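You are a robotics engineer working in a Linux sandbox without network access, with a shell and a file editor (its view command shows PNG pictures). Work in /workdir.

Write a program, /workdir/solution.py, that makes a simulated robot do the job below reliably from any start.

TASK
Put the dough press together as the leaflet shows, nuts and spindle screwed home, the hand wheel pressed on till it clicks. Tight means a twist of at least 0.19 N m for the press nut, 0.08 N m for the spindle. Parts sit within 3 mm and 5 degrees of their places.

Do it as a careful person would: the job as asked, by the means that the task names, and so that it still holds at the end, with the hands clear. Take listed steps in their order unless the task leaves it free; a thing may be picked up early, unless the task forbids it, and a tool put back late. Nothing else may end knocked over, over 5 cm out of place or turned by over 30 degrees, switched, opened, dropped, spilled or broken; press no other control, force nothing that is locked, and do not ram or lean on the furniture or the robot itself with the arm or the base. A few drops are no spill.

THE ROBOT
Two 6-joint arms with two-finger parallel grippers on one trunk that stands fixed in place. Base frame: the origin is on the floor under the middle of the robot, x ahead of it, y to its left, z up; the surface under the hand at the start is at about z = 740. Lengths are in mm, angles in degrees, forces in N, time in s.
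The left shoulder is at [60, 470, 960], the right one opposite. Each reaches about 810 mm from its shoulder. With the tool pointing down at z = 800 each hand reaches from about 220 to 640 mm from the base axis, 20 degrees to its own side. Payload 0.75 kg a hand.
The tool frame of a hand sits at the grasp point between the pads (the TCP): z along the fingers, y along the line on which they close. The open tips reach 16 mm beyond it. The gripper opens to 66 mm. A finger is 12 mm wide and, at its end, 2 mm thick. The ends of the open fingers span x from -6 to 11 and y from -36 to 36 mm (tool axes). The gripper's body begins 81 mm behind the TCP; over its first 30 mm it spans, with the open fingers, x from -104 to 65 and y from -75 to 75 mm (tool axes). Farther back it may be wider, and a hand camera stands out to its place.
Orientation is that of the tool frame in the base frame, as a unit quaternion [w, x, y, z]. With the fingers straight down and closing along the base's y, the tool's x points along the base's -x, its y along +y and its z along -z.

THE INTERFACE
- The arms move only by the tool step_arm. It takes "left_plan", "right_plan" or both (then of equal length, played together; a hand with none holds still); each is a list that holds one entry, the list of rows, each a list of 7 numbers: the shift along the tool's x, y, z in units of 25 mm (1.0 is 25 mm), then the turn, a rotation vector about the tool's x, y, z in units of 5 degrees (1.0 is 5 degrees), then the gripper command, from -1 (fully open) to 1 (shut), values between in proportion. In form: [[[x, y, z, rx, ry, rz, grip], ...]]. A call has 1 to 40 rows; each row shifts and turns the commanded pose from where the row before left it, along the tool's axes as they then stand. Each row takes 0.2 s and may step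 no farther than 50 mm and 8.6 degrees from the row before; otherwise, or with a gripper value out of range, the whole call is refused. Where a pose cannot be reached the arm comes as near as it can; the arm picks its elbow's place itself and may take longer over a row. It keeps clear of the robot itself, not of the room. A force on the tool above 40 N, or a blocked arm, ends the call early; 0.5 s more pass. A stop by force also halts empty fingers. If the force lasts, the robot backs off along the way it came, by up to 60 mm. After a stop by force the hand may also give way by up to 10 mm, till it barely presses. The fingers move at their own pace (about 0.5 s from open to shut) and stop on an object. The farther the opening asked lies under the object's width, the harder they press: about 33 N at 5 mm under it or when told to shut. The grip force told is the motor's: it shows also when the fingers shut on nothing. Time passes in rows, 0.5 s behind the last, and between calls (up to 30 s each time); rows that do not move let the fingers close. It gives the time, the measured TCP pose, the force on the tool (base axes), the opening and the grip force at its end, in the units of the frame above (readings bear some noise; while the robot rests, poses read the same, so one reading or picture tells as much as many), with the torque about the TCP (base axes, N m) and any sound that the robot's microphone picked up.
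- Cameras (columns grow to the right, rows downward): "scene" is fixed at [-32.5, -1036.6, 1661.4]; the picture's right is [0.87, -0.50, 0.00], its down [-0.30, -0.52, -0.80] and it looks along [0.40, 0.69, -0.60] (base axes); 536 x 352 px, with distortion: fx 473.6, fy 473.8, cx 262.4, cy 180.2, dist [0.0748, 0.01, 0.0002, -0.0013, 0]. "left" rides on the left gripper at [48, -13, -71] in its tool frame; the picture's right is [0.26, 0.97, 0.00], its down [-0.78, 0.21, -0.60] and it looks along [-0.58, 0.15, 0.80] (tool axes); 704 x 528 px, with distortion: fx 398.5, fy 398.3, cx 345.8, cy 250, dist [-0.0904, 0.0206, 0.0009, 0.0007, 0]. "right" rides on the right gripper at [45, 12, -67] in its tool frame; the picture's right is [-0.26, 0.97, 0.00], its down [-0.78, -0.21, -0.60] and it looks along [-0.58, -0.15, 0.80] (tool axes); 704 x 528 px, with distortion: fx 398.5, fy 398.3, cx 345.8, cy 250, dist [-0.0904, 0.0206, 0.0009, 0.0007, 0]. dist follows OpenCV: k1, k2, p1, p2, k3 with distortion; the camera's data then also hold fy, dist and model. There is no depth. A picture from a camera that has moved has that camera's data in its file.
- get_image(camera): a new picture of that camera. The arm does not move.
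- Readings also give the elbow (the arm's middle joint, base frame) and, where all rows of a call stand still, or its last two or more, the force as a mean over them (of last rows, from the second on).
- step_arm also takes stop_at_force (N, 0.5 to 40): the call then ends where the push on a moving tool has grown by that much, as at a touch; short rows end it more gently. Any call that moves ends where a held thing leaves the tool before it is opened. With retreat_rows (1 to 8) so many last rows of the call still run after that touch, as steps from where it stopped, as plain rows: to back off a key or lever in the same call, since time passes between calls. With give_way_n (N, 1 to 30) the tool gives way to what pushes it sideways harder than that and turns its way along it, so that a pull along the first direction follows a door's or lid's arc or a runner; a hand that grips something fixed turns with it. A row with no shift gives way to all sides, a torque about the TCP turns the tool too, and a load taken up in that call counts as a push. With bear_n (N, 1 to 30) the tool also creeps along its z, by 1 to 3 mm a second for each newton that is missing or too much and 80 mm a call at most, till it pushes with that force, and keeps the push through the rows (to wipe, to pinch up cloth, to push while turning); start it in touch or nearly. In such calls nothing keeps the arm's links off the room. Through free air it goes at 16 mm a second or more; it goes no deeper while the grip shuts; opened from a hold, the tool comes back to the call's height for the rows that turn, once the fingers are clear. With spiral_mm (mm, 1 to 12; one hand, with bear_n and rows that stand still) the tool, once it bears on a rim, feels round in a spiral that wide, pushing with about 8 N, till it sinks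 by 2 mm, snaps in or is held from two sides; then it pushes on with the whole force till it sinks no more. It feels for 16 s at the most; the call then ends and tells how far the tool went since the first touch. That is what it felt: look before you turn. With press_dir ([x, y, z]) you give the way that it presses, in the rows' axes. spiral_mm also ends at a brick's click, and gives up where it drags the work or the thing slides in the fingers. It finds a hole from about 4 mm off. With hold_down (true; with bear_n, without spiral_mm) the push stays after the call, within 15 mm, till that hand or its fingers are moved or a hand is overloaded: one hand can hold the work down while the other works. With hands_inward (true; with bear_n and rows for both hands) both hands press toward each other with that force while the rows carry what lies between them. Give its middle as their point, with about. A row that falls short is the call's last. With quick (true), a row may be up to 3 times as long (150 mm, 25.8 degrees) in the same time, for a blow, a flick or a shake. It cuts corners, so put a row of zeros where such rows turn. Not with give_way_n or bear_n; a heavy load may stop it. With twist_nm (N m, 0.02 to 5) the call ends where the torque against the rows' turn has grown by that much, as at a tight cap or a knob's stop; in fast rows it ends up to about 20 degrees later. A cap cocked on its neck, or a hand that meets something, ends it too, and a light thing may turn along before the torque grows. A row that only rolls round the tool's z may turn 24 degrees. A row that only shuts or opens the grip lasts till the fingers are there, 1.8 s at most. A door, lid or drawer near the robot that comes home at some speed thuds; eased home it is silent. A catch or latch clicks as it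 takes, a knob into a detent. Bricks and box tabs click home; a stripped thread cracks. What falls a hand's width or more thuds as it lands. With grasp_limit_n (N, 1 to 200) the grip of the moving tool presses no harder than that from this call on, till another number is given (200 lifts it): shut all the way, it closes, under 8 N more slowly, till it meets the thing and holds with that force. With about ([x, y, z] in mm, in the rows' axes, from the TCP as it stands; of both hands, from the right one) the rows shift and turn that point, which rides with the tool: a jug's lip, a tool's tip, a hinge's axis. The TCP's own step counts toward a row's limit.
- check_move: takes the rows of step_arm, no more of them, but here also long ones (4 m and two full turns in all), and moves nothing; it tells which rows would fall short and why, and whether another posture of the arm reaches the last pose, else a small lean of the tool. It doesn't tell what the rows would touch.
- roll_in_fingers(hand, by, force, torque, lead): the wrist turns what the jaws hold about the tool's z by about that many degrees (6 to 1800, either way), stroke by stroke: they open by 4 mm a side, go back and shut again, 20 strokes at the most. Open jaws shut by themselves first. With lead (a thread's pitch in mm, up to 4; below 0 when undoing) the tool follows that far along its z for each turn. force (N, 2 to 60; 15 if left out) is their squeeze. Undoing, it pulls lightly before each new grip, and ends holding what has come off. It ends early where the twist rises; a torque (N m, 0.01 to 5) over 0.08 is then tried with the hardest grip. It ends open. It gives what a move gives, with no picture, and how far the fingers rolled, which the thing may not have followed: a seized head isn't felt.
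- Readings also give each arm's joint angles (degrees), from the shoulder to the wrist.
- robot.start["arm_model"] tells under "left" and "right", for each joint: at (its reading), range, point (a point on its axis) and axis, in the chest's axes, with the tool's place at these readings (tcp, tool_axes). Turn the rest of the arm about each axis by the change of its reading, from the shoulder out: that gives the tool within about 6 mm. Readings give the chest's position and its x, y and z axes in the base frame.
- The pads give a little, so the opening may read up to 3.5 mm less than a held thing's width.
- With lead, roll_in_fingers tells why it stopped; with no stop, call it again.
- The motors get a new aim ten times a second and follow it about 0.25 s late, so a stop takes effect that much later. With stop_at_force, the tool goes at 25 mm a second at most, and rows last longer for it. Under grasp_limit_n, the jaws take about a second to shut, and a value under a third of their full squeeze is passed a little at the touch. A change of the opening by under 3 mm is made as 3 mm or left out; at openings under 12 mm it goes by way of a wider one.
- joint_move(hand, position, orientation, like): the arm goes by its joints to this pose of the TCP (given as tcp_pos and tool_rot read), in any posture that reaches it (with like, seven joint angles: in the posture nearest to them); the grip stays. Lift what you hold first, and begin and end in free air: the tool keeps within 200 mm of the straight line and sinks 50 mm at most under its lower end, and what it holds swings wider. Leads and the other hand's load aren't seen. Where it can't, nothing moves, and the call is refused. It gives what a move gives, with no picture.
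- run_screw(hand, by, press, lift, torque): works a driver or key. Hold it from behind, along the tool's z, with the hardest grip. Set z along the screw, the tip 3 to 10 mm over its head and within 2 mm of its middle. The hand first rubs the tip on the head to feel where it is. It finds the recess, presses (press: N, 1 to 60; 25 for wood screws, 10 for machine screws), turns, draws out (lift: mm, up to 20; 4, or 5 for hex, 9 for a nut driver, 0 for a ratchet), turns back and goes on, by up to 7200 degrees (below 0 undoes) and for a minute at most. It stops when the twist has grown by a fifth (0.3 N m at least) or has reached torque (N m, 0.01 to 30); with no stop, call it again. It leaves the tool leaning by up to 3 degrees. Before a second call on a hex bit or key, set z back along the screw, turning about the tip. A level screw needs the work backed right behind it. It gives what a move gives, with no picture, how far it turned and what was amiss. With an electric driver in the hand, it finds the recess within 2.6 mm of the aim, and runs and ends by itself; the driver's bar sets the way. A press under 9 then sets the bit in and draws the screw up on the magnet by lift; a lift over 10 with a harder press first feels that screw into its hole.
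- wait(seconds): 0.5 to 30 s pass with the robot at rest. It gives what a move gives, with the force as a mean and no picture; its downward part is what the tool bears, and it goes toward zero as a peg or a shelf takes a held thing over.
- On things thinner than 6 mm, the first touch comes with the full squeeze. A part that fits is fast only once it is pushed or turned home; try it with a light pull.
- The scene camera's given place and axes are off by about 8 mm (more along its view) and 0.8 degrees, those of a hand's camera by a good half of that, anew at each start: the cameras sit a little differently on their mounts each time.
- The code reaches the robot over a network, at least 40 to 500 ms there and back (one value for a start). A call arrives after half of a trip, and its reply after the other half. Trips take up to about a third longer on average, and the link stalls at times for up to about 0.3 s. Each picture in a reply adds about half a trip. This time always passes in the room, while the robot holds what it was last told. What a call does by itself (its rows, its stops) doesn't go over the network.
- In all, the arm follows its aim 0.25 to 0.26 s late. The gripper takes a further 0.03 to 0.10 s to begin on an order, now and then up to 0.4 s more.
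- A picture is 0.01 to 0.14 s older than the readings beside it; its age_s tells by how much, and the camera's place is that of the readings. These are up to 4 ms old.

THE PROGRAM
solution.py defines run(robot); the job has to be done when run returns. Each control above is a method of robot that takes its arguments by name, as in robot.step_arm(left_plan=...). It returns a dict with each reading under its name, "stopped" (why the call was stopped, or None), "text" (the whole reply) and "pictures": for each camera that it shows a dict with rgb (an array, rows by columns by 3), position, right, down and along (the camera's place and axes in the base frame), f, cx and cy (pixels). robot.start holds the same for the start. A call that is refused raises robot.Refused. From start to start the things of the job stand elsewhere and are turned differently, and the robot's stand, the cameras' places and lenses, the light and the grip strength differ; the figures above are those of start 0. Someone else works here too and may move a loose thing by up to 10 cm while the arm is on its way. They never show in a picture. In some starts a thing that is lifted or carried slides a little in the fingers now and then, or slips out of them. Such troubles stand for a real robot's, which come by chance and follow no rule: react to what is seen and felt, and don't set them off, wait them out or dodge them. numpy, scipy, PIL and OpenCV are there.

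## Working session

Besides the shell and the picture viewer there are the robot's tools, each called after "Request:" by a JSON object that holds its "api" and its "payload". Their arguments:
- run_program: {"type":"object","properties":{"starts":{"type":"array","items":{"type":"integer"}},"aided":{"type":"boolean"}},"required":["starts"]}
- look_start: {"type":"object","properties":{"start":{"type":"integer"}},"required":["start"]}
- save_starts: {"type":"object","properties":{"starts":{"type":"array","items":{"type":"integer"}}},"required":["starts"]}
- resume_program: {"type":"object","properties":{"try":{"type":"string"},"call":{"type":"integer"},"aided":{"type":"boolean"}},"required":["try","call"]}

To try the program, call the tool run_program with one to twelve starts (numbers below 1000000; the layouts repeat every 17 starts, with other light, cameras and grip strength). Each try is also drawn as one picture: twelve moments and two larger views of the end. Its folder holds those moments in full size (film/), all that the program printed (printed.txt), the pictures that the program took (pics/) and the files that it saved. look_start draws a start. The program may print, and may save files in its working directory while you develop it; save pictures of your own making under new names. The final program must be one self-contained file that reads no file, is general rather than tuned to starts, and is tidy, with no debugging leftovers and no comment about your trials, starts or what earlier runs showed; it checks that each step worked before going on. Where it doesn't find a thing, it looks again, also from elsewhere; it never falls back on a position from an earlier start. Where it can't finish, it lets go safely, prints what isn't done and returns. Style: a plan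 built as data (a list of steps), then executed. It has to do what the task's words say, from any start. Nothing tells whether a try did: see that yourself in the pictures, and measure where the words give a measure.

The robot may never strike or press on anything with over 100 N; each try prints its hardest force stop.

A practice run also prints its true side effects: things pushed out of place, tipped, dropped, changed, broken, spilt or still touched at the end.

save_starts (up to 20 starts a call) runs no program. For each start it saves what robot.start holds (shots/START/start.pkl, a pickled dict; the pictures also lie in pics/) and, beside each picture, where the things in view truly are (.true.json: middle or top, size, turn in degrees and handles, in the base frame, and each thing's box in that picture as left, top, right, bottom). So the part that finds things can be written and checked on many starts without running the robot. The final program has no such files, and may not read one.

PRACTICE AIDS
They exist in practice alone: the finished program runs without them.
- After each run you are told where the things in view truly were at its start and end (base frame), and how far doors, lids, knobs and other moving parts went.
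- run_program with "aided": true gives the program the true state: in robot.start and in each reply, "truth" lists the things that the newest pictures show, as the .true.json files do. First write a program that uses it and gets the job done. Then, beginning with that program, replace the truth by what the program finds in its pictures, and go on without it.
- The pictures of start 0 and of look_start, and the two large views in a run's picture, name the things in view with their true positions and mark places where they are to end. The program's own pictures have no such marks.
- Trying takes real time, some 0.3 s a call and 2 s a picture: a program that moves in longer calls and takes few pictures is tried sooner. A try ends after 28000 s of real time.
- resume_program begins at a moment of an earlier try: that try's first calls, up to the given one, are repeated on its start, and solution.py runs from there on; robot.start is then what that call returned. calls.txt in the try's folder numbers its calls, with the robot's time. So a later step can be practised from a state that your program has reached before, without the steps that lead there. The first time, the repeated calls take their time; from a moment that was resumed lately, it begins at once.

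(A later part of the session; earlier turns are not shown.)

```bash
cd /workdir; cat src/60_bench.py src/65_grips.py src/70_setup.py src/75_carry.py
```

```text
# ---------------------------------------------------------------- the bench: what stands where, and ways through it

ROBOT_FRONT, ROBOT_TOP, CRUISE = 185, 835, 822
PLATFORM = Shape(900, 95, Box((-300, -700, 0), (ROBOT_FRONT, 700, ROBOT_TOP - TABLE), 'T', step=100))
LOOKOUTS = [((520, 380), 400, 0), ((520, 200), 400, 0), ((330, 290), 380, -15), ((330, 110), 380, -15), ((500, 0), 440, 10)]
STAND_VIEWS = [(300, 10, 0), (300, 10, 60), (350, 32, 0), (300, 10, -60)]


class Bench:
    def __init__(self, robot):
        self.robot, self.active = robot, None
        self.arms = {hand: Arm(robot, hand) for hand in SIDE}
        self.gauge, self.stand_found = Gauge(list(self.arms.values())), False
        self.parts = {part.name: part for part in parts()}
        self.trays = [Thing(hand + ' tray', TRAY, hand, least=0.35) for hand in SIDE]
        self.socket = Thing('socket', SOCKET, 'right', least=0.55)
        self.things = [*self.trays, *self.parts.values(), self.socket]

    def mounted(self, skip=None):
        """The parts on the press, with their poses in the stand's frame."""
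        return [(part.shape, part.seat) for part in self.parts.values() if part.seat is not None and part is not skip]

    def solids(self, skip=None, stand=None):
        """The shape and pose of all that stands on the table."""
        found = [(TRAY_RIM if thing.shape is TRAY else thing.shape, thing.pose) for thing in self.things
                 if thing.pose is not None and thing.seat is None and thing is not skip]
        if self.stand_found:
            stand = self.gauge.stand if stand is None else stand
            found += [(STAND, stand)] + [(shape, stand @ seat) for shape, seat in self.mounted(skip)]
        return found

    @property
    def far_edge(self):
        """Where the leaflet may begin, behind the trays."""
        return max([tray.middle[0] + 152 for tray in self.trays if tray.pose is not None], default=690)

    def clearance(self, tools, balls, solids, floor=TABLE):
        """At each of the tool's poses, how far the balls that ride on it keep from the room."""
        P, r = apply(tools, balls[:, :3]), balls[:, 3]
        room = np.minimum(P[..., 2] - floor, 0.94 * (self.far_edge - P[..., 0]) + 0.34 * (P[..., 2] - TABLE))
        for shape, pose in [(PLATFORM, shift(z=TABLE)), *solids]:
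            near = (norm(P[..., :2] - pose[:2, 3], axis=-1) - r < shape.radius + shape.height * np.sin(np.radians(lean(pose))) + 30) \
                & (P[..., 2] - r < pose[2, 3] + shape.height + min(shape.radius, 26) + 5)
            if near.any():
                room[near] = np.minimum(room[near], shape.distance(apply(inv(pose), P[near])))
        return np.minimum((room - r).min(-1), 30)

    def balls(self, arm):
        balls = hand_balls(arm.hand, max(arm.opening, arm.gap))
        if arm.held:
            rim = apply(arm.grip, arm.held.shape.rim[::max(1, len(arm.held.shape.rim) // 45)])
            balls = np.vstack([balls, np.c_[rim, np.zeros(len(rim))]])
        return balls

    def route(self, arm, goal):
        """Joint angles that lead straight up, across and straight down to the goal."""
        balls, solids, rises = self.balls(arm), self.solids(), np.arange(0, 261, 10.0)
        columns = [np.clip(inverse(arm.hand, frame(p=np.outer(rises, (0, 0, 1))) @ T), JOINT_MIN, JOINT_MAX) for T in (arm.pose, goal)]
        costs = []
        for column in columns:
            tools = forward(arm.hand, column)
            room, low = self.clearance(tools, balls, solids), (apply(tools, balls[:, :3])[..., 2] - balls[:, 3]).min(1)
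            costs.append(4 * np.maximum(min(room[0], 3) - 1 - np.minimum.accumulate(room), 0) + 0.02 * rises
                         + np.maximum(18 - room, 0) + 0.3 * np.maximum(CRUISE - low, 0))
        choices = [(costs[0][i] + costs[1][j], i, j) for i in range(0, len(rises), 2) for j in range(0, len(rises), 2)]
        best = None
        for cost, i, j in sorted(choices):
            if best and cost >= best[0]:
                break
            across = np.linspace(columns[0][i], columns[1][j], 16)
            room = self.clearance(forward(arm.hand, across), balls, solids).min()
            if best is None or cost + max(18 - room, 0) < best[0]:
                best = cost + max(18 - room, 0), room, columns[0][:i + 1], across, columns[1][j::-1]
        log('  route', arm.hand, goal[:3, 3], 'cost', best[0], 'room', best[1], len(best[2]), len(best[4]))  #dbg
        if best[1] < 2:
            raise Trouble('no free way for the %s hand' % arm.hand)
        return best[2:]

    def go(self, arm, goal):
        """Takes the hand through free air to the goal."""
        if self.active is not arm:
            self.park()
            self.active = arm
        for _ in range(3):
            up, across, down = self.route(arm, goal)
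            if arm.lost and len(up) > 1:
                arm.follow(up, 0.4)
                up = up[:0]
            if arm.lost:
                arm.regain()
            paces = np.r_[np.linspace(0.25, 0.8, len(up)), np.full(len(across), 0.7 if arm.held else 1), np.linspace(0.8, 0.25, len(down))]
            if arm.follow(np.vstack([up, across, down]), paces):
                return
        raise Trouble('the %s arm is held up' % arm.hand)

    def park(self):
        """Takes the hand that worked last out of the way."""
        if self.active:
            self.go(self.active, pointing(self.active.hand, (320, 430 * SIDE[self.active.hand], 1020)))
            self.active = None

    def viewpoint(self, arm, point, distance, pitch=0, roll=0, row=-0.2):
        """A pose within reach from which the hand's camera sees the point."""
        for more in range(0, 60, 4):
            T = pointing(arm.hand, point, pitch + more, roll)
            T[:3, 3] -= T[:3, :3] @ (arm.mount @ [0, row * (distance + more), distance + more, 1])[:3]
            if slack(inverse(arm.hand, T)) > 1 and self.clearance(T[None], self.balls(arm), self.solids())[0] > 20:
                return T
        return None

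    def look(self, arm, *where):
        T = self.viewpoint(arm, *where)
        if T is not None:
            self.go(arm, T)
        return arm.picture()

    def see_stand(self, view):
        """The stand's pose as this picture shows it, or None."""
        arm, others = view.arm, self.mounted()
        if arm.held:
            others.append((arm.held.shape, inv(self.gauge.stand) @ arm.pose @ arm.grip))
        match = self.gauge.see_stand(view, others)
        return match and arm.camera(view) @ match.pose

    def free_spots(self, spots, radius, skip=None):
        """Those of the spots where a thing of this radius has room beside the known ones."""
        spots = spots[(spots[:, 0] > ROBOT_FRONT + radius) & (spots[:, 0] < self.far_edge + 10 - radius)]
        for shape, pose in self.solids(skip):
            if shape is not TRAY_RIM:
                spots = spots[shape.distance(apply(inv(pose), np.c_[spots, np.full(len(spots), TRAY_FLOOR + 6)])) > radius]
        return spots

    def off_trays(self, spots, room):
        clear = np.ones(len(spots), bool)
        for tray in self.trays:
            if tray.pose is not None:
                inside = abs((spots - tray.pose[:2, 3]) @ tray.pose[:2, :2])
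                clear &= combine(inside[:, 0] - 140, inside[:, 1] - 125) > room
        return clear

    def find(self, thing, views, around=None, reach=0, tilts=None):
        """Searches the views for the thing, and notes where it lies."""
        others, found = self.solids(thing), []
        if thing.shape is TRAY:
            spots, yaws = grid(np.arange(420, 640, 8.0), SIDE[thing.hand] * np.arange(110, 480, 8.0)), np.arange(-20, 21, 4)
        else:
            spots, yaws = grid(np.arange(190, 790, 4.0), np.arange(-680, 680, 4.0)), None
            if around is not None:
                spots = spots[norm(spots - around[:2], axis=1) < reach]
            for wrong in thing.mistaken:
                spots = spots[norm(spots - wrong[:2], axis=1) > 15]
            spots = self.free_spots(spots, min(thing.shape.radius, 13) - 5 if thing.shape.period == 180 else thing.shape.radius - 5, thing)
        for view in views:
            for tilt in thing.shape.rests[:1] if tilts is None else tilts:
                found += search(view, thing.shape, tilt, spots, others, yaws)
        if thing.shape is TRAY:
            found = [one._replace(merit=sum(agreement(view, TRAY, one.pose) for view in views)) for one in found]
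        found.sort(key=lambda one: -one.merit)
        log('  find', thing.name, [(one.pose[:3, 3].round().tolist(), *np.round(one[1:], 2).tolist()) for one in found[:3]])  #dbg
        for sighting in filter(thing.believes, found):
            thing.pose = sighting.pose
            return True
        return False

    def look_for(self, part):
        """Searches for a part: about where it was last, then all over the table."""
        part.pose, hands = None, sorted(SIDE, key=lambda hand: hand != part.hand)
        if part.last is not None:
            arm = self.active or self.arms[part.hand]
            for distance, roll in ((280, 0), (340, 50)):
                view = self.look(arm, (*part.last[:2], TABLE + 10), distance, 0, roll)
                if self.find(part, [view], part.last, 190) or self.find(part, [view], part.last, 190, part.shape.rests[1:]):
                    return
        for hand in hands:
            for (x, y), distance, pitch in LOOKOUTS:
                view = self.look(self.arms[hand], (x, SIDE[hand] * y, TABLE + 10), distance, pitch, 0, -0.12)
                if self.find(part, [view], tilts=part.shape.rests):
                    return
        raise Trouble('the %s is nowhere to be seen' % part.name)


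# ---------------------------------------------------------------- choosing grips

Grip = namedtuple('Grip', 'score arm hold tool')
NONE, MARGIN = -100.0, 10
ANY_TURN = np.arange(0, 360, 15)


def grips(hold, turns):
    """The tool's poses in the part's frame, by tilt and turn."""
    return frame(Rz(turns)[None] @ Ry(hold.tilts)[:, None] @ DOWN, (0, 0, hold.height)) @ shift(-hold.pad[0], 0, -hold.pad[1])


def rate(bench, arm, tools, hold, solids, floor=None):
    """How good each of the tool's poses is to come down on; floor is given where a part is taken up."""
    balls = hand_balls(arm.hand, min(hold.width + MARGIN, FULL_OPENING))
    balls, floor = (balls[balls[:, 2] < 8], TABLE - 5) if floor is None else (balls, floor - 4)
    q = inverse(arm.hand, tools)
    joints = np.minimum(slack(q), slack(inverse(arm.hand, shift(z=35) @ tools)))
    ok, score = (joints > 1.5) & (lean(tools) > 105), np.full(tools.shape[:-2], NONE)
    if ok.any():
        room = np.min([bench.clearance(shift(z=rise) @ tools[ok], balls, solids, floor) for rise in (0, 25, 55)], 0)
        body = (apply(tools[ok], balls[-14:, :3])[..., 2] - balls[-14:, 3]).min(1) - floor - 7
        room = np.minimum(room, body)
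        worth = 0.3 * np.minimum(joints[ok], 10) + 0.8 * np.minimum(room, 8) - 0.04 * (180 - lean(tools[ok])) - 0.012 * abs(q[ok, 5])
        score[ok] = np.where(room > 0.5, worth, NONE)
    return score


def best_grip(bench, part, pose, goal, turns, holds, arms, stand=None):
    """The best way to take the part at pose such that it can be put at goal, turned by one of turns."""
    best, solids = Grip(NONE, None, None, None), bench.solids(part, stand)
    floor = apply(pose, part.shape.rim)[:, 2].min()
    for arm in arms:
        for hold in holds:
            tools = grips(hold, hold.turns)
            taking = rate(bench, arm, pose @ tools, hold, solids, floor)
            if taking.max() == NONE:
                continue
            ends, which = np.unique((hold.turns[:, None] + turns) % 360, return_inverse=True)
            putting = rate(bench, arm, goal @ grips(hold, ends), hold, solids)[:, which.reshape(len(hold.turns), -1)].max(2)
            score = np.where(np.minimum(taking, putting) > NONE, taking + putting - 2 * (hold is not part.holds[0]), NONE)
            if score.max() > best.score:
                best = Grip(score.max(), arm, hold, tools[np.unravel_index(score.argmax(), score.shape)])
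    return best


# ---------------------------------------------------------------- getting to know the arms and the bench

def check_cameras(bench):
    """Raises both hands and learns from the fingers how each camera sits."""
    for hand, arm in bench.arms.items():
        arm.regain()
        arm.glide(shift(z=max(0, 1000 - arm.pose[2, 3])) @ arm.pose, 0.8)
        for y in (370, 300, 440):
            arm.follow(np.linspace(arm.aim, inverse(hand, pointing(hand, (400, SIDE[hand] * y, 1050), 50)), 20)[1:])
            views = []
            for opening in (25, 45, FULL_OPENING):
                arm.set_opening(opening)
                views.append((arm.picture(masked=False), arm.gap))
            if bench.gauge.see_fingers(arm, views):
                break
        else:
            raise Trouble('the %s camera does not show the fingers' % hand)
        bench.active = arm
        bench.park()


def find_stand(bench, arm, middle=(480, 0), reach=220):
    """Searches for the stand from several sides."""
    for aside, roll in (((0, 0), 0), ((0, 90), 0), ((0, -90), 0), ((-110, 0), 40), ((90, 0), -40)):
        view = bench.look(arm, (*np.add(middle, aside), TABLE + 40), 420, 10, roll, -0.18)
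        if bench.gauge.find_stand(view, np.array(middle, float), reach, bench.mounted()):
            bench.stand_found = True
            return
    raise Trouble('the stand is nowhere to be seen')


def study_stand(bench, arm):
    """Looks at the stand from four sides, which also tells the arm's errors."""
    for _ in range(3):
        if not bench.stand_found:
            find_stand(bench, arm)
        middle = apply(bench.gauge.stand, (0, 0, 50))
        if sum(bench.see_stand(bench.look(arm, middle, *way)) is not None for way in STAND_VIEWS) >= 3:
            return
        bench.stand_found = False
    raise Trouble('the stand cannot be made out')


def survey(bench, hand):
    """Finds the stand, the tray and the parts on one hand's side."""
    arm, tray = bench.arms[hand], bench.trays[hand == 'right']
    study_stand(bench, arm)
    views = [bench.look(arm, (x, SIDE[hand] * y, TABLE + 10), distance, pitch, 0, -0.12) for (x, y), distance, pitch in LOOKOUTS[::-1]]
    for view in views:
        bench.see_stand(view)
    bench.find(tray, views[1:])
    middle = np.array([480, SIDE[hand] * 280]) if tray.pose is None else tray.middle
    for thing in bench.things[2:]:
        if thing.hand == hand:
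            bench.find(thing, views, middle, 120 if thing is bench.socket else 340)
    for view in views[1::3]: snap('survey', view, bench.solids())  #dbg


# ---------------------------------------------------------------- taking parts up and putting them down

def measure_loose(bench, part, view, sigma):
    sighting = sight(view, part.shape, part.pose, sigma, bench.solids(part), height=min(sigma, 3))
    log('  loose', part.name, sighting[1:], between(part.pose, sighting.pose))  #dbg
    snap(part.name, view, [(part.shape, sighting.pose)])  #dbg
    if part.believes(sighting):
        part.pose = sighting.pose
    return part.believes(sighting)


def measure_held(arm, view):
    """Measures how the part sits between the pads."""
    part, into = arm.held, carry(shift(-arm.hold.pad[0], 0, -arm.hold.pad[1]) @ arm.grip)
    for sigmas in ((1, 0.4, 1, 0.7, 2, 1), (3, 0.5, 4, 1, 12, 2)):
        match = view.locate(part.shape, inv(arm.mount) @ arm.grip, into @ spread(sigmas) @ into.T)
        log('  held', part.name, match.quality, match.seen, between(arm.grip, arm.mount @ match.pose))  #dbg
        if match.quality > part.least - 0.05:
            arm.grip = arm.mount @ match.pose
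            return True
    return False


def take(bench, part, grip):
    """Takes the part up.  False if it does not lie where it was thought to."""
    arm, hold = grip.arm, grip.hold
    arm.opening, planned = min(hold.width + MARGIN, FULL_OPENING), part.pose
    over = apply(planned, part.shape.rim)[:, 2].max() - apply(planned @ grip.tool, (0, 0, 16))[2] + 7
    bench.go(arm, shift(z=over + 35) @ planned @ grip.tool)
    for sigma in (7, 2):
        part.last = part.middle
        if not measure_loose(bench, part, arm.picture(), sigma):
            part.mistaken += [part.last] * (sigma == 7 and part.doubted)
            part.pose, part.doubted = None, True
            return False
        moved = between(planned, part.pose)
        if norm(moved[:3]) > 18 or norm(moved[3:]) > 12:
            return False
        tool = part.pose @ grip.tool
        if sigma == 7:
            arm.glide(shift(z=over) @ tool, 0.15)
    arm.creep(tool, (over / 2 + 1, 3, 0.5), 0.7 if hold.pad[0] == 0 else 1.3)
    arm.set_opening(0)
    log('  closed', part.name, arm.gap, arm.reply[arm.hand + '_gripper_force'], between(tool, arm.pose))  #dbg
    if abs(arm.gap - hold.width + 1) > 5.5:
        arm.set_opening(min(hold.width + MARGIN, FULL_OPENING))
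        arm.glide(shift(z=over + 20) @ arm.pose, 0.2)
        return False
    arm.held, arm.hold, arm.grip = part, hold, inv(arm.pose) @ part.pose
    arm.grip[1, 3] -= apply(arm.grip, (0, 0, hold.height))[1]
    part.pose, part.seat, part.doubted, part.mistaken = None, None, False, []
    arm.glide(shift(z=25) @ arm.pose, 0.15)
    view = arm.picture()
    measure_held(arm, view)
    snap('held', view, [(part.shape, arm.pose @ arm.grip)])  #dbg
    return True


def best_turn(bench, arm, goal, turns):
    """The goal for the held part, turned as suits the arm."""
    goals = goal @ frame(Rz(turns))
    score = rate(bench, arm, goals @ inv(arm.grip), arm.hold, bench.solids())
    log('  best turn', score.max(), turns[score.argmax()])  #dbg
    return goals[score.argmax()] if score.max() > NONE else None


def let_go(arm, rise=30):
    part, arm.held = arm.held, None
    part.pose = arm.pose @ arm.grip
    part.last = part.middle
    arm.set_opening(min(arm.hold.width + MARGIN, FULL_OPENING))
    arm.glide(shift(z=rise) @ arm.pose, 0.15, free=False)


def set_down(bench, arm, goal):
    """Stands the held part on the table."""
    part = arm.held
    bench.go(arm, shift(z=15) @ goal @ inv(arm.grip))
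    measure_held(arm, arm.picture())
    arm.glide(shift(z=-4) @ goal @ inv(arm.grip), 0.06, free=False)
    log('  set down', between(goal, arm.pose @ arm.grip))  #dbg
    let_go(arm, 45)
    part.pose = frame(goal[:3, :3], part.pose[:3, 3])
    if not measure_loose(bench, part, arm.picture(), 4):
        part.pose = None


def open_places(bench, part, near, avoid=None):
    """Poses on the bare table where the part has room, the nearest first."""
    spots = bench.free_spots(grid(np.arange(240, 480, 20.0), np.arange(-480, 481, 20.0)), part.shape.radius + 40, part)
    spots = spots[bench.off_trays(spots, part.shape.radius + 12)]
    if avoid is not None:
        spots = spots[~avoid(spots, part.shape.radius + 40)]
    places = []
    for spot in spots[np.argsort(norm(spots - near, axis=1))]:
        if all(norm(spot - other[:2, 3]) > 35 for other in places):
            places.append(shift(*spot, TABLE))
    return places[:14]


def move_aside(bench, part, near, suits=lambda place: True, avoid=None):
    """Takes the part to an open place that suits; False if the part has to be looked at again first."""
    for place in filter(suits, open_places(bench, part, near, avoid)):
        grip = best_grip(bench, part, part.pose, place, ANY_TURN, part.holds, bench.arms.values())
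        if grip.score > NONE:
            if not take(bench, part, grip):
                return False
            goal = best_turn(bench, grip.arm, place, ANY_TURN)
            set_down(bench, grip.arm, place if goal is None else goal)
            return True
    raise Trouble('no hand can get at the %s' % part.name)


def fetch(bench, part, seat, turns, holds):
    """Gets the part into a hand so that it can go to its seat, by way of the table where a new grip is needed."""
    for _ in range(8):
        if part.pose is None:
            bench.look_for(part)

        def grip_at(pose):
            return best_grip(bench, part, pose, bench.gauge.stand @ seat, turns, holds, bench.arms.values())

        grip = grip_at(part.pose)
        log(' fetch', part.name, grip.score, grip.arm and (grip.arm.hand, 180 - lean(grip.tool), inverse(grip.arm.hand, part.pose @ grip.tool).round()))  #dbg
        if grip.score == NONE:
            move_aside(bench, part, (310, 230 * SIDE[part.hand]), lambda place: grip_at(place).score > 10)
        elif take(bench, part, grip):
            return grip.arm
    raise Trouble('the %s cannot be taken up' % part.name)
```

```bash
cd /workdir; cat src/80_stand.py src/85_seat.py src/90_plan.py dev/dbg.py dev/build.py dev/show.sh
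```

```text
# ---------------------------------------------------------------- sliding the stand within reach

POST_HOLD, TRAILER, NEAR_ENOUGH = Hold(14, 94, (4, 0)), 110.0, 24
PLATE_RIM = np.array([(x, y) for x in (-75, -25, 25, 75) for y in (-80, -27, 27, 80) if abs(x) == 75 or abs(y) == 80], float)
Pull = namedtuple('Pull', 'hand side path places cost')


def flat(places, points):
    """Where points of the stand lie when it is at the places (x, y, yaw)."""
    spun = np.exp(1j * np.radians(places[..., 2:])) * (np.asarray(points, float) @ (1, 1j))
    return np.stack([spun.real, spun.imag], -1) + places[..., None, :2]


def shortfall(places):
    """By how much the hands miss the comfortable reach to the seats when the stand is at the places."""
    P = flat(places, [(0, POST_Y), (0, RING_Y), (POST_X, POST_Y), (-POST_X, POST_Y)])
    left, right = (norm(P - SHOULDER[hand][:2], axis=-1) for hand in SIDE)
    return (np.maximum(left[..., 0] - 558, 0) + 0.15 * np.maximum(left[..., 1] - 540, 0)
            + 2 * np.maximum(right[..., 2:].max(-1) - 545, 0))


def trail(place, side, paths):
    """The stand's places while one post follows each of the paths; it swings round like a trailer."""
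    post, yaw, places = np.array([side * POST_X, POST_Y]), np.full(len(paths), place[2]), []
    for k in range(paths.shape[1]):
        step = paths[:, k] - paths[:, max(k - 1, 0)]
        yaw = yaw + np.degrees(norm(step, axis=1) * np.sin(np.radians(yaw + heading((0, 5) - post) - heading(step))) / TRAILER)
        places.append(np.c_[paths[:, k] - flat(np.c_[0 * step, yaw], [post])[:, 0], yaw])
    return np.stack(places, 1)


def plate_distance(places, points):
    """How near the points come to the plate while it goes through the places."""
    d = (np.asarray(points, float) @ (1, 1j) - places[..., :1] - 1j * places[..., 1:2]) * np.exp(-1j * np.radians(places[..., 2:]))
    return combine(abs(d.real) - 75, abs(d.imag) - 80).min(-2)


def pulls(bench, place):
    """The pulls that can begin with the stand at this place.  An arm is strong only toward its shoulder."""
    loose = [part.middle[:2] for part in bench.parts.values() if part.pose is not None and part.seat is None]
    options, (aside, length) = [], grid((-26, -14, 0, 14, 26), (20, 40, 60, 80, 105, 130, 160)).T
    for hand in SIDE:
        for side in (-1, 1):
            start, other = flat(place, [(side * POST_X, POST_Y), (-side * POST_X, POST_Y)])
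            inward = SHOULDER[hand][:2] - start
            if norm(inward) > 780 or abs(wrap(heading(inward) - heading(other - start))) < 52:
                continue
            paths = start + np.linspace(0, 1, 9)[:, None] * (Rz(heading(inward) + aside)[:, :2, 0] * length[:, None])[:, None]
            places = trail(place, side, paths)
            rim = flat(places, PLATE_RIM)
            room = rim[..., 0].min((1, 2)) - ROBOT_FRONT - 8
            for tray in (tray for tray in bench.trays if tray.pose is not None):
                inside = (rim - tray.pose[:2, 3]) @ tray.pose[:2, :2]
                gaps = combine(abs(inside[..., 0]) - 140, abs(inside[..., 1]) - 125).min(2)
                corners = plate_distance(places, apply(tray.pose, grid((-137, 137), (-122, 122), [0]))[:, :2]).min(1)
                room = np.minimum(room, np.minimum(gaps.min(1), corners) + max(0, 8 - gaps[0, 0]))
            cost = 14 + 2 * np.maximum(8 - room, 0) + (aside / 8) ** 2 + 0.02 * length
            if loose:
                cost += 12 * (plate_distance(places, loose) < 35).sum(1)
            options += [Pull(hand, side, *one) for one in zip(paths, places, cost)]
    return options


def pull_poses(pull):
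    """The tool's poses along the pull, or None if the hand can't do it."""
    for pitch in (38, 32, 44, 26, 50, 56, 62, 20):
        tools = pointing(pull.hand, np.c_[pull.path, np.full(len(pull.path), TABLE + POST_HOLD.height)], pitch)
        tools, balls = tools @ shift(-POST_HOLD.pad[0], 0, -POST_HOLD.pad[1]), hand_balls(pull.hand, 36)
        if min(slack(inverse(pull.hand, tools)).min(), slack(inverse(pull.hand, shift(z=90) @ tools[0])) + 8) > 2 and \
                (STAND.distance(apply(inv(on_table(*pull.places.T)) @ tools, balls[:, :3])) - balls[:, 3]).min() > 3:
            return tools
    return None


def plan_slide(bench):
    """The first pull of the best series of pulls, and the tool's poses for it."""
    def worth(series):
        short = shortfall(series[-1].places[-1])
        return sum(pull.cost for pull in series) + short + 14 * (short > NEAR_ENOUGH - 8)

    beam, done = [[]], []
    for _ in range(5):
        longer = [series + [pull] for series in beam
                  for pull in pulls(bench, series[-1].places[-1] if series else bench.gauge.state[24:])]
        beam = list(islice((series for series in sorted(longer, key=worth) if pull_poses(series[-1]) is not None), 16))
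        done += beam
    if not done:
        raise Trouble('no hand can slide the stand')
    best = min(done, key=worth)
    log(' slide plan', worth(best), [(p.hand[0], p.side, (p.path[-1] - p.path[0]).round().tolist(), p.places[-1].round().tolist()) for p in best], shortfall(best[-1].places[-1]))  #dbg
    return best, pull_poses(best[0])


def slide(bench, pull, tools):
    """Takes the stand by a post and leads that post through the tool's poses."""
    arm, post, start = bench.arms[pull.hand], shift(pull.side * POST_X, POST_Y), bench.gauge.stand
    arm.opening = 36
    bench.go(arm, shift(z=90) @ tools[0])
    for rise in (40, 0):
        seen = bench.see_stand(arm.picture())
        if seen is None:
            return
        off = shift(*(seen @ post - start @ post)[:3, 3])
        arm.glide(shift(z=rise) @ off @ tools[0], 0.2)
    arm.creep(off @ tools[0], (0,), 1.5, 0)
    arm.set_opening(0)
    pads, track = (POST_HOLD.pad[0], 0, POST_HOLD.pad[1]), [pull.path[0]]
    first, rest, lead = apply(arm.pose, pads)[:2], arm.command - arm.q, np.zeros(6)
    goals = inverse(arm.hand, off @ tools[2::2] if norm(pull.path[-1] - pull.path[0]) < 70 else off @ tools[1:])
    for k, q in enumerate([*goals, *[goals[-1]] * 3]):
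        if not 8 < arm.gap < 17 or k >= len(goals) and norm(arm.miss(off @ tools[-1])[:2]) < 8:
            break
        free = arm.send(np.linspace(arm.command, q + rest + lead, 6)[1:])
        track.append(apply(arm.pose, pads)[:2] - first + track[0])
        log('  pull', 'miss', arm.miss(forward(arm.hand, q)), 'lead', lead, arm.gap, arm.reply[arm.hand + '_contact_force'])  #dbg
        if not free:
            break
        lead = np.clip(lead + 0.6 * (q - arm.q), -5 - (q - arm.q), 5 - (q - arm.q))
    if not arm.lost:
        arm.send(np.linspace(arm.command, arm.q + rest, 6)[1:])
    arm.set_opening(36)
    arm.glide(shift(z=95) @ arm.pose, 0.25, free=False)
    fine = np.vstack([*[np.linspace(a, b, 4, endpoint=False) for a, b in zip(track, track[1:])], track[-1]])
    bench.gauge.move_stand(trail(pull.places[0], pull.side, fine[None])[0, -1], 15)
    log('  predicted', bench.gauge.state[24:])  #dbg


def clear_way(bench, places):
    """Moves the parts aside that lie on the table where the stand is to pass."""
    def swept(spots, room):
        return plate_distance(places, spots) < room

    for part in bench.parts.values():
        for _ in range(5):
            if part.seat is None and part.pose is None:
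                bench.look_for(part)
            if part.seat is None and bench.off_trays(part.middle[None, :2], -10)[0] and \
                    swept([part.middle[:2]], part.shape.radius + 22)[0]:
                move_aside(bench, part, (300, 300 * SIDE[part.hand]), avoid=swept)


def bring_stand_near(bench):
    """Slides the stand to where both hands reach all its seats from above."""
    for count in range(12):
        log(' stand', bench.gauge.state[24:], shortfall(bench.gauge.state[24:]))  #dbg
        if shortfall(bench.gauge.state[24:]) < NEAR_ENOUGH + max(0, 3 * (count - 4)):
            return
        series, tools = plan_slide(bench)
        clear_way(bench, np.vstack([pull.places for pull in series]))
        slide(bench, series[0], tools)
        arm = bench.arms[series[0].hand]
        find_stand(bench, arm, bench.gauge.state[24:26].copy(), 50)
        bench.see_stand(bench.look(arm, apply(bench.gauge.stand, (0, 0, 50)), *STAND_VIEWS[1]))
    raise Trouble('the stand is not within reach')


# ---------------------------------------------------------------- putting parts on the press

# Where a part ends in the stand's frame, how far above that it first meets what guides it, the part that guides it,
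# and the turns at which it fits.
Seat = namedtuple('Seat', 'part place entry base turns', defaults=[None, ANY_TURN])


def sight_mounted(bench, view, stand, part, pose, sigma, height):
    others = [(STAND, stand)] + [(shape, stand @ seat) for shape, seat in bench.mounted(part)]
    if view.arm.held:
        others.append((view.arm.held.shape, view.arm.pose @ view.arm.grip))
    return sight(view, part.shape, stand @ pose, sigma, others, height, 0.4)


def aim(bench, arm, seat, place):
    """Where, by a new picture, the held part has to go to lie at place on the stand."""
    view = arm.picture()
    measure_held(arm, view)
    stand = bench.see_stand(view)
    if stand is None:
        return None
    goal = stand @ place
    snap('aim', view, [(STAND, stand), (arm.held.shape, arm.pose @ arm.grip)] + [(s, stand @ p) for s, p in bench.mounted()])  #dbg
    if seat.base:
        base = bench.parts[seat.base]
        sighting = sight_mounted(bench, view, stand, base, base.seat, 0.5, 0.5)
        log('  base', base.name, sighting[1:], between(stand @ base.seat, sighting.pose))  #dbg
        if sighting.quality > base.least:
            goal[:2, 3] = (sighting.pose @ inv(base.seat) @ place)[:2, 3]
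    compare(bench, arm, stand)  #dbg
    return goal


def line_up(bench, arm, seat):
    """Brings the held part to just above its seat's entry, and gives the part's goal."""
    goal = best_turn(bench, arm, bench.gauge.stand @ seat.place, seat.turns)
    if goal is None:
        raise Trouble('the %s cannot be brought to its place in this grip' % seat.part)
    place = inv(bench.gauge.stand) @ goal
    bench.go(arm, shift(z=seat.entry + 30) @ goal @ inv(arm.grip))
    for rise in (13, None):
        seen = aim(bench, arm, seat, place)
        goal = goal if seen is None else seen
        if rise:
            arm.glide(shift(z=seat.entry + rise) @ goal @ inv(arm.grip), 0.1)
    arm.creep(shift(z=seat.entry) @ goal @ inv(arm.grip), (7, 4, 2.5), 0.45)
    return goal


def short_of(arm, goal):
    return (arm.pose @ arm.grip - goal)[2, 3]


def lower_in(bench, arm, seat, depth):
    """Lowers the held part by depth into its guide."""
    def sink(by):
        miss = arm.miss(shift(z=seat.entry - by) @ goal @ inv(arm.grip))
        arm.budge(np.r_[0.6 * miss[:2], miss[2] - 2.5])
        log('  sunk', seat.entry, between(goal, arm.pose @ arm.grip), arm.reply[arm.hand + '_contact_force'])  #dbg

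    for attempt in range(4):
        goal = line_up(bench, arm, seat)
        sink(min(depth, 5))
        if short_of(arm, goal) > seat.entry - 2.5:
            sink(min(depth, 5))
        if short_of(arm, goal) > seat.entry - 2:
            arm.feel(6, 4)
            log('  felt', seat.entry, between(goal, arm.pose @ arm.grip), arm.reply[arm.hand + '_contact_force'])  #dbg
        if short_of(arm, goal) < seat.entry - 2:
            if depth > 6:
                sink(depth)
            return goal
    raise Trouble('the %s does not go in' % seat.part)


def check_seat(bench, arm, part, place):
    view = arm.picture()
    stand = bench.see_stand(view)
    if stand is None:
        stand = bench.gauge.stand
    sighting = sight_mounted(bench, view, stand, part, place, 1, 3)
    log('  seated', part.name, sighting[1:], between(stand @ place, sighting.pose))  #dbg
    snap('seated', view, [(STAND, stand), (part.shape, sighting.pose)])  #dbg
    compare(bench, arm, stand)  #dbg


def lay_in(bench, seat):
    part = bench.parts[seat.part]
    arm = fetch(bench, part, seat.place, seat.turns, part.holds)
    goal = lower_in(bench, arm, seat, seat.entry)
    place = seat.place @ frame(Rz(heading((inv(bench.gauge.stand) @ goal)[:2, 0])))
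    let_go(arm, 40)
    part.seat = place
    check_seat(bench, arm, part, place)


def watch(bench, arm, part, place):
    view = arm.picture()
    stand = bench.see_stand(view)
    stand = bench.gauge.stand if stand is None else stand
    sighting = sight_mounted(bench, view, stand, part, place, 0.7, 2)
    log('  watch', part.name, sighting[1:], between(stand @ place, sighting.pose), 'z', (inv(stand) @ sighting.pose)[2, 3], 'tcp', apply(inv(stand), arm.pose[:3, 3]))
    snap('watch', view, [(STAND, stand), (part.shape, sighting.pose)])
    compare(bench, arm, stand)
    return shift(*place[:2, 3], (inv(stand) @ sighting.pose)[2, 3])


def strokes(bench, arm, part, place, limit, most):
    width = arm.hold.width
    for k in range(16):
        arm.set_opening(0, grasp_limit_n=limit)
        z = arm.pose[2, 3]
        free = arm.roll(160 - arm.rolled, twist_nm=0.14)
        log('  stroke', k, free, 'twist', arm.twist, 'rolled', arm.rolled, 'lag', arm.reading - arm.command, 'dz', arm.pose[2, 3] - z, arm.gap, arm.reply[arm.hand + '_gripper_force'], extra(arm.reply))
        if not free or arm.twist > 0.09:
            break
        arm.set_opening(width + 9)
        arm.roll(-160 - arm.rolled)
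        place = watch(bench, arm, part, place)
        miss = arm.miss(bench.gauge.stand @ place @ shift(z=arm.hold.height + arm.hold.pad[1]))
        arm.budge(np.r_[0, 0, min(miss[2], 0)])
    arm.set_opening(width + 9, grasp_limit_n=200)
    arm.roll(-100 - arm.rolled)
    place = watch(bench, arm, part, place)
    arm.set_opening(0)
    for k in range(22):
        arm.roll(1.5 if k < 10 else 6)
        log('  tighten', k, 'twist', round(arm.twist, 3), 'rolled', arm.rolled, 'lag', arm.reading - arm.command, arm.gap, extra(arm.reply))
        if arm.twist > most:
            break
    arm.set_opening(width + 9)
    arm.glide(shift(z=30) @ arm.pose, 0.15, free=False)
    return watch(bench, arm, part, place)


def screw_on(bench, seat, limit, most):
    part = bench.parts[seat.part]
    arm = fetch(bench, part, seat.place, seat.turns, part.holds[:1])
    goal = lower_in(bench, arm, seat, 6)
    place = shift(z=short_of(arm, goal)) @ seat.place
    arm.held = None
    part.seat = strokes(bench, arm, part, place, limit, most)


def screw_spindle(bench, seat, limit, most):
    part = bench.parts[seat.part]
    arm = fetch(bench, part, shift(z=seat.entry - 3) @ seat.place, seat.turns, part.holds[1:])
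    goal = lower_in(bench, arm, seat, 9)
    place = shift(z=short_of(arm, goal)) @ seat.place
    let_go(arm, 45)
    place = watch(bench, arm, part, place)
    arm.hold, arm.opening = part.holds[0], 34
    tool = bench.gauge.stand @ place @ shift(z=arm.hold.height + arm.hold.pad[1])
    tool = pointing(arm.hand, tool[:3, 3], 0, -120)
    part.seat = place
    bench.go(arm, shift(z=50) @ tool)
    place = watch(bench, arm, part, place)
    tool[:3, 3] = (bench.gauge.stand @ place @ shift(z=arm.hold.height + arm.hold.pad[1]))[:3, 3]
    arm.glide(shift(z=20) @ tool, 0.1)
    arm.creep(tool, (10, 4, 0.5), 0.6)
    part.seat = strokes(bench, arm, part, place, limit, most)


def press_on(bench, seat):
    part = bench.parts[seat.part]
    seat = seat._replace(place=bench.parts[seat.base].seat @ shift(z=COLLAR_TOP))
    arm = fetch(bench, part, seat.place, seat.turns, part.holds)
    goal = lower_in(bench, arm, seat, seat.entry)
    base = arm.command.copy()
    for force in range(5, 41, 5):
        free = arm.send(np.linspace(arm.command, base + arm.yielding((0, 0, -force)), 4)[1:])
        log('  press', force, between(goal, arm.pose @ arm.grip), arm.reply[arm.hand + '_contact_force'], extra(arm.reply), [k for k in arm.reply if not k.startswith(('left', 'right'))])
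        if not free or 'click' in arm.reply['text']:
            break
    if free:
        arm.send(np.linspace(arm.command, base, 4)[1:])
    place = seat.place @ frame(Rz(heading((inv(bench.gauge.stand) @ goal)[:2, 0])))
    let_go(arm, 40)
    part.seat = place
    check_seat(bench, arm, part, place)


# ---------------------------------------------------------------- the plan

def on_axis(z):
    return shift(0, POST_Y, z)


NUT_TRAVEL = STUD_TOP - POST_TOP - YOKE_BAR
PLAN = [
    ('check the hand cameras', check_cameras),
    ('look over the left side', survey, 'left'),
    ('look over the right side', survey, 'right'),
    ('slide the stand within reach', bring_stand_near),
    ('lay the noodle die in the cradle', lay_in, Seat('noodle die', on_axis(LEDGE), 4)),
    ('lay the ribbon die in its ring', lay_in, Seat('ribbon die', shift(0, RING_Y, RING_FLOOR), RING_TOP - RING_FLOOR)),
    ('set the barrel on the die', lay_in, Seat('barrel', on_axis(LEDGE + DIE_BODY), 5, 'noodle die')),
    ('put the piston in the barrel', lay_in, Seat('piston', on_axis(LEDGE + DIE_TOP + 4), 49, 'barrel')),
    ('put the yoke on the studs', lay_in, Seat('yoke', on_axis(POST_TOP), STUD_TOP - POST_TOP, None, np.array([0, 180]))),
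    ('screw the first nut home', screw_on, Seat('first nut', shift(POST_X, POST_Y, POST_TOP + YOKE_BAR), NUT_TRAVEL), 10, 0.3),
    ('screw the second nut home', screw_on, Seat('second nut', shift(-POST_X, POST_Y, POST_TOP + YOKE_BAR), NUT_TRAVEL), 200, 2),
    ('screw the spindle home', screw_spindle, Seat('spindle', on_axis(POST_TOP + YOKE_TOP - COLLAR_FOOT), COLLAR_FOOT, 'yoke'), 10, 2),
    ('press the hand wheel on', press_on, Seat('hand wheel', on_axis(0), SPINDLE_TOP - COLLAR_TOP, 'spindle')),
]


def run(robot):
    bench = Bench(robot)
    first = restore(bench)  #dbg
    for number, (name, action, *arguments) in enumerate(PLAN):
        if number < first: continue  #dbg
        checkpoint(bench, number, name)  #dbg
        try:
            action(bench, *arguments)
        except Trouble as trouble:
            print('Not done: %s (%s)' % (name, trouble))
            log('TROUBLE', trouble)  #dbg
            return
    checkpoint(bench, len(PLAN), 'end')  #dbg
    bench.park()


import pickle, time, os, sys
np.set_printoptions(precision=2, suppress=True, linewidth=220)
def log(*a):
    with open('log.txt', 'a') as f: print(*[round(float(x), 2) if isinstance(x, (float, np.floating)) else x for x in a], file=f)
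def extra(r): return [l for l in r['text'].split('\n') if l and not l.startswith(('t:', 'left_', 'right_', 'chest', 'left j', 'right j', 'stops so far'))] or ''
def overlay(view, items, sc=1.5):
    im = cv2.resize(view.rgb[:, :, ::-1], None, fx=sc, fy=sc, interpolation=cv2.INTER_CUBIC)
    im = (255 * (im / 255.) ** 0.8).astype(np.uint8)
    cs, _ = cv2.findContours(view.free.astype(np.uint8), cv2.RETR_LIST, cv2.CHAIN_APPROX_SIMPLE)
    cv2.polylines(im, [(c * sc).astype(np.int32) for c in cs], True, (120, 120, 0), 1)
    for k, (m, T) in enumerate(items):
        e = view.edges(m, T, items[:k] + items[k + 1:])
        for p in (e.pixels + 0.5) * sc - 0.5: cv2.circle(im, tuple((p * 16).round().astype(int).tolist()), 18, [(0, 255, 255), (255, 0, 255), (0, 255, 0), (255, 255, 0), (0, 0, 255)][k % 5], -1, cv2.LINE_AA, 4)
    return im[::-1, ::-1].copy()
SNAP=[0]
def snap(tag, view, items):
    back = inv(view.arm.camera(view)); SNAP[0] += 1
    im = overlay(view, [(m, back @ T) for m, T in items], 1.5); name = 's%03d_%s' % (SNAP[0], tag.replace(' ', '_'))
    cv2.imwrite(name + '.jpg', im, [cv2.IMWRITE_JPEG_QUALITY, 88]); log('  snap', name)
RESUME = None
def checkpoint(bench, number, name):
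    t = max(a.reply['t'] for a in bench.arms.values())
    log('=== STEP', number, name, 't', t, 'cpu', time.process_time(), 'calls', CALLS[0])
    ix = lambda a: None if a is None else a.name
    d = dict(number=number, state=bench.gauge.state.copy(), doubt=bench.gauge.doubt.copy(), found=bench.stand_found, active=bench.active and bench.active.hand, calls=CALLS[0], snap=SNAP[0],
             things={t.name: {k: v for k, v in vars(t).items() if k not in ('shape', 'holds', 'name', 'hand', 'least')} for t in bench.things},
             arms={h: {k: v for k, v in vars(a).items() if k not in ('robot', 'error', 'reply', 'held', 'hold')} for h, a in bench.arms.items()})
    pickle.dump(d, open('state_%02d.pkl' % number, 'wb'))
CALLS = [0]; TRUTH = {}
def restore(bench):
    robot = bench.robot
    class Spy:
        start, Refused = robot.start, robot.Refused
        def __getattr__(self, name):
            def call(**k):
                CALLS[0] += 1
                r = getattr(robot, name)(**k)
                if name == 'get_image': TRUTH['now'] = r.get('truth')
                return r
            return call
    bench.robot = Spy()
    for a in bench.arms.values(): a.robot = bench.robot
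    if not RESUME: return 0
    d = pickle.load(open(RESUME, 'rb'))
    bench.gauge.state[:], bench.gauge.doubt, bench.stand_found, bench.active = d['state'], d['doubt'], d['found'], bench.arms.get(d['active'])
    for t in bench.things: vars(t).update(d['things'][t.name])
    for h, a in bench.arms.items(): vars(a).update(d['arms'][h])
    CALLS[0] = d['calls']
    return d['number']
def compare(bench, arm, stand):
    tr = TRUTH.get('now') or []
    st = [t for t in tr if t['name'] == 'press stand']
    if not st: return
    S = frame(Rz(st[0]['yaw']), (*st[0]['centre'][:2], TABLE))
    S = min([S @ frame(Rz(k)) for k in (0, 90, 180, 270)], key=lambda s: abs(wrap(heading(s[:2, 0]) - heading(stand[:2, 0]))))
    near = [(t['name'], apply(inv(S), t['centre']).round(1).tolist()) for t in tr if 'centre' in t and t is not st[0] and norm(apply(inv(S), t['centre'])[:2]) < 90]
    log('  truth', near, 'believed held', apply(inv(stand) @ arm.pose @ arm.grip, (0, 0, arm.held.shape.height / 2)) if arm.held else None, 'stand', st[0]['centre'], st[0]['yaw'])
import glob, sys, re
mode = sys.argv[1] if len(sys.argv) > 1 else 'dev'
s = ''.join(open(f).read() for f in sorted(glob.glob('/workdir/src/*.py')))
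if mode == 'final':
    s = ''.join(l for l in s.splitlines(True) if not l.rstrip().endswith('#dbg'))
else:
    s += open('/workdir/dev/dbg.py').read()
    if mode != 'dev':
        d = glob.glob('/workdir/runs/%s*' % mode)[0]
        s += '\nRESUME = %r\n' % ('%s/state_%02d.pkl' % (d, int(sys.argv[2])))
        import pickle; print(d, 'calls', pickle.load(open('%s/state_%02d.pkl' % (d, int(sys.argv[2])), 'rb'))['calls'])
compile(s, 'solution.py', 'exec')
open('/workdir/solution.py', 'w').write(s)
print(len(s.splitlines()), 'lines')
#!/bin/bash
# show.sh RUN FROMSTEP TOSTEP [exclude regex]
f=$(ls -d /workdir/runs/$1*| head -1)/log.txt
awk -v a=$2 -v b=$3 '/^=== STEP/{s=$3} s>=a && s<=b' $f | grep -v -E "^    send [^']*$|snap|route|regain${4:+|$4}" | sed 's/np.float64//g' | sed -E 's/([0-9]\.[0-9]{2})[0-9]+/\1/g; s/  +/ /g' | cut -c1-${W:-300}
```

```bash
cd /workdir; ls runs; ls runs/014_start2* | head -80; W=260 dev/show.sh 014_start2 8 9
```

```text
002_start1
003_start7
004_start7
005_start3
006_start12
006_start3
006_start7
007_start10
007_start13
007_start14
007_start7
008_start13
008_start7
009_start17
009_start18
009_start19
009_start20
009_start21
009_start22
009_start23
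009_start24
009_start25
009_start26
009_start27
009_start28
010_start29
010_start30
010_start31
010_start32
010_start33
011_start0
011_start7
012_start3
013_start3
014_start14
014_start2
014_start7
calls.txt
film
film.png
log.txt
pics
printed.txt
s001_survey.jpg
s002_survey.jpg
s003_survey.jpg
s004_survey.jpg
s005_noodle_die.jpg
s006_noodle_die.jpg
s007_held.jpg
s008_aim.jpg
s009_aim.jpg
s010_seated.jpg
s011_ribbon_die.jpg
s012_ribbon_die.jpg
s013_held.jpg
s014_aim.jpg
s015_aim.jpg
s016_seated.jpg
s017_barrel.jpg
s018_barrel.jpg
s019_held.jpg
s020_aim.jpg
s021_aim.jpg
s022_seated.jpg
s023_piston.jpg
s024_piston.jpg
s025_held.jpg
s026_aim.jpg
s027_aim.jpg
s028_seated.jpg
s029_yoke.jpg
s030_yoke.jpg
s031_held.jpg
solution.py
state_00.pkl
state_01.pkl
state_02.pkl
state_03.pkl
state_04.pkl
state_05.pkl
state_06.pkl
state_07.pkl
state_08.pkl
=== STEP 8 put the yoke on the studs t 473.6 cpu 66.03 calls 253
 fetch yoke 14.93 ('right', (19.99), array([19., 55., 59., -7., 46., 19.]))
 loose yoke (0.90, (0.94), (1.85), 161.0) [ 0.3 4.01 3.37 -0.03 -0.16 -0.08]
 loose yoke (0.86, (0.92), (1.78), 224.0) [-0.01 -0.15 -0.06 -0.05 0.01 0.01]
 creep 6.91 [-0.75 0.82 -3.83]
 creep 3 [ 0.86 0.81 -3.46]
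 creep 0.5 [ 1.46 0.3 -2.24]
 creep 0.5 [2.25 0.51 1.09]
 creep 0.5 [ 0.97 -0.2 0.77]
 closed yoke 22.4 31.0 [-0.07 0.39 0.53 0.31 0.44 -0.12]
 held yoke 0.81 186.0 [ 0.56 -0.73 0.83 -1.04 -1.56 -5.49]
 best turn 8.56 0
 send 23 498.5 lag [-40.15 29.19 -23.52 -8.52 -3. 27.32] ['stopped in row 5 (right hand): the held thing left the tool; the commanded pose is now the measured one']
TROUBLE the yoke slipped out of the fingers
```

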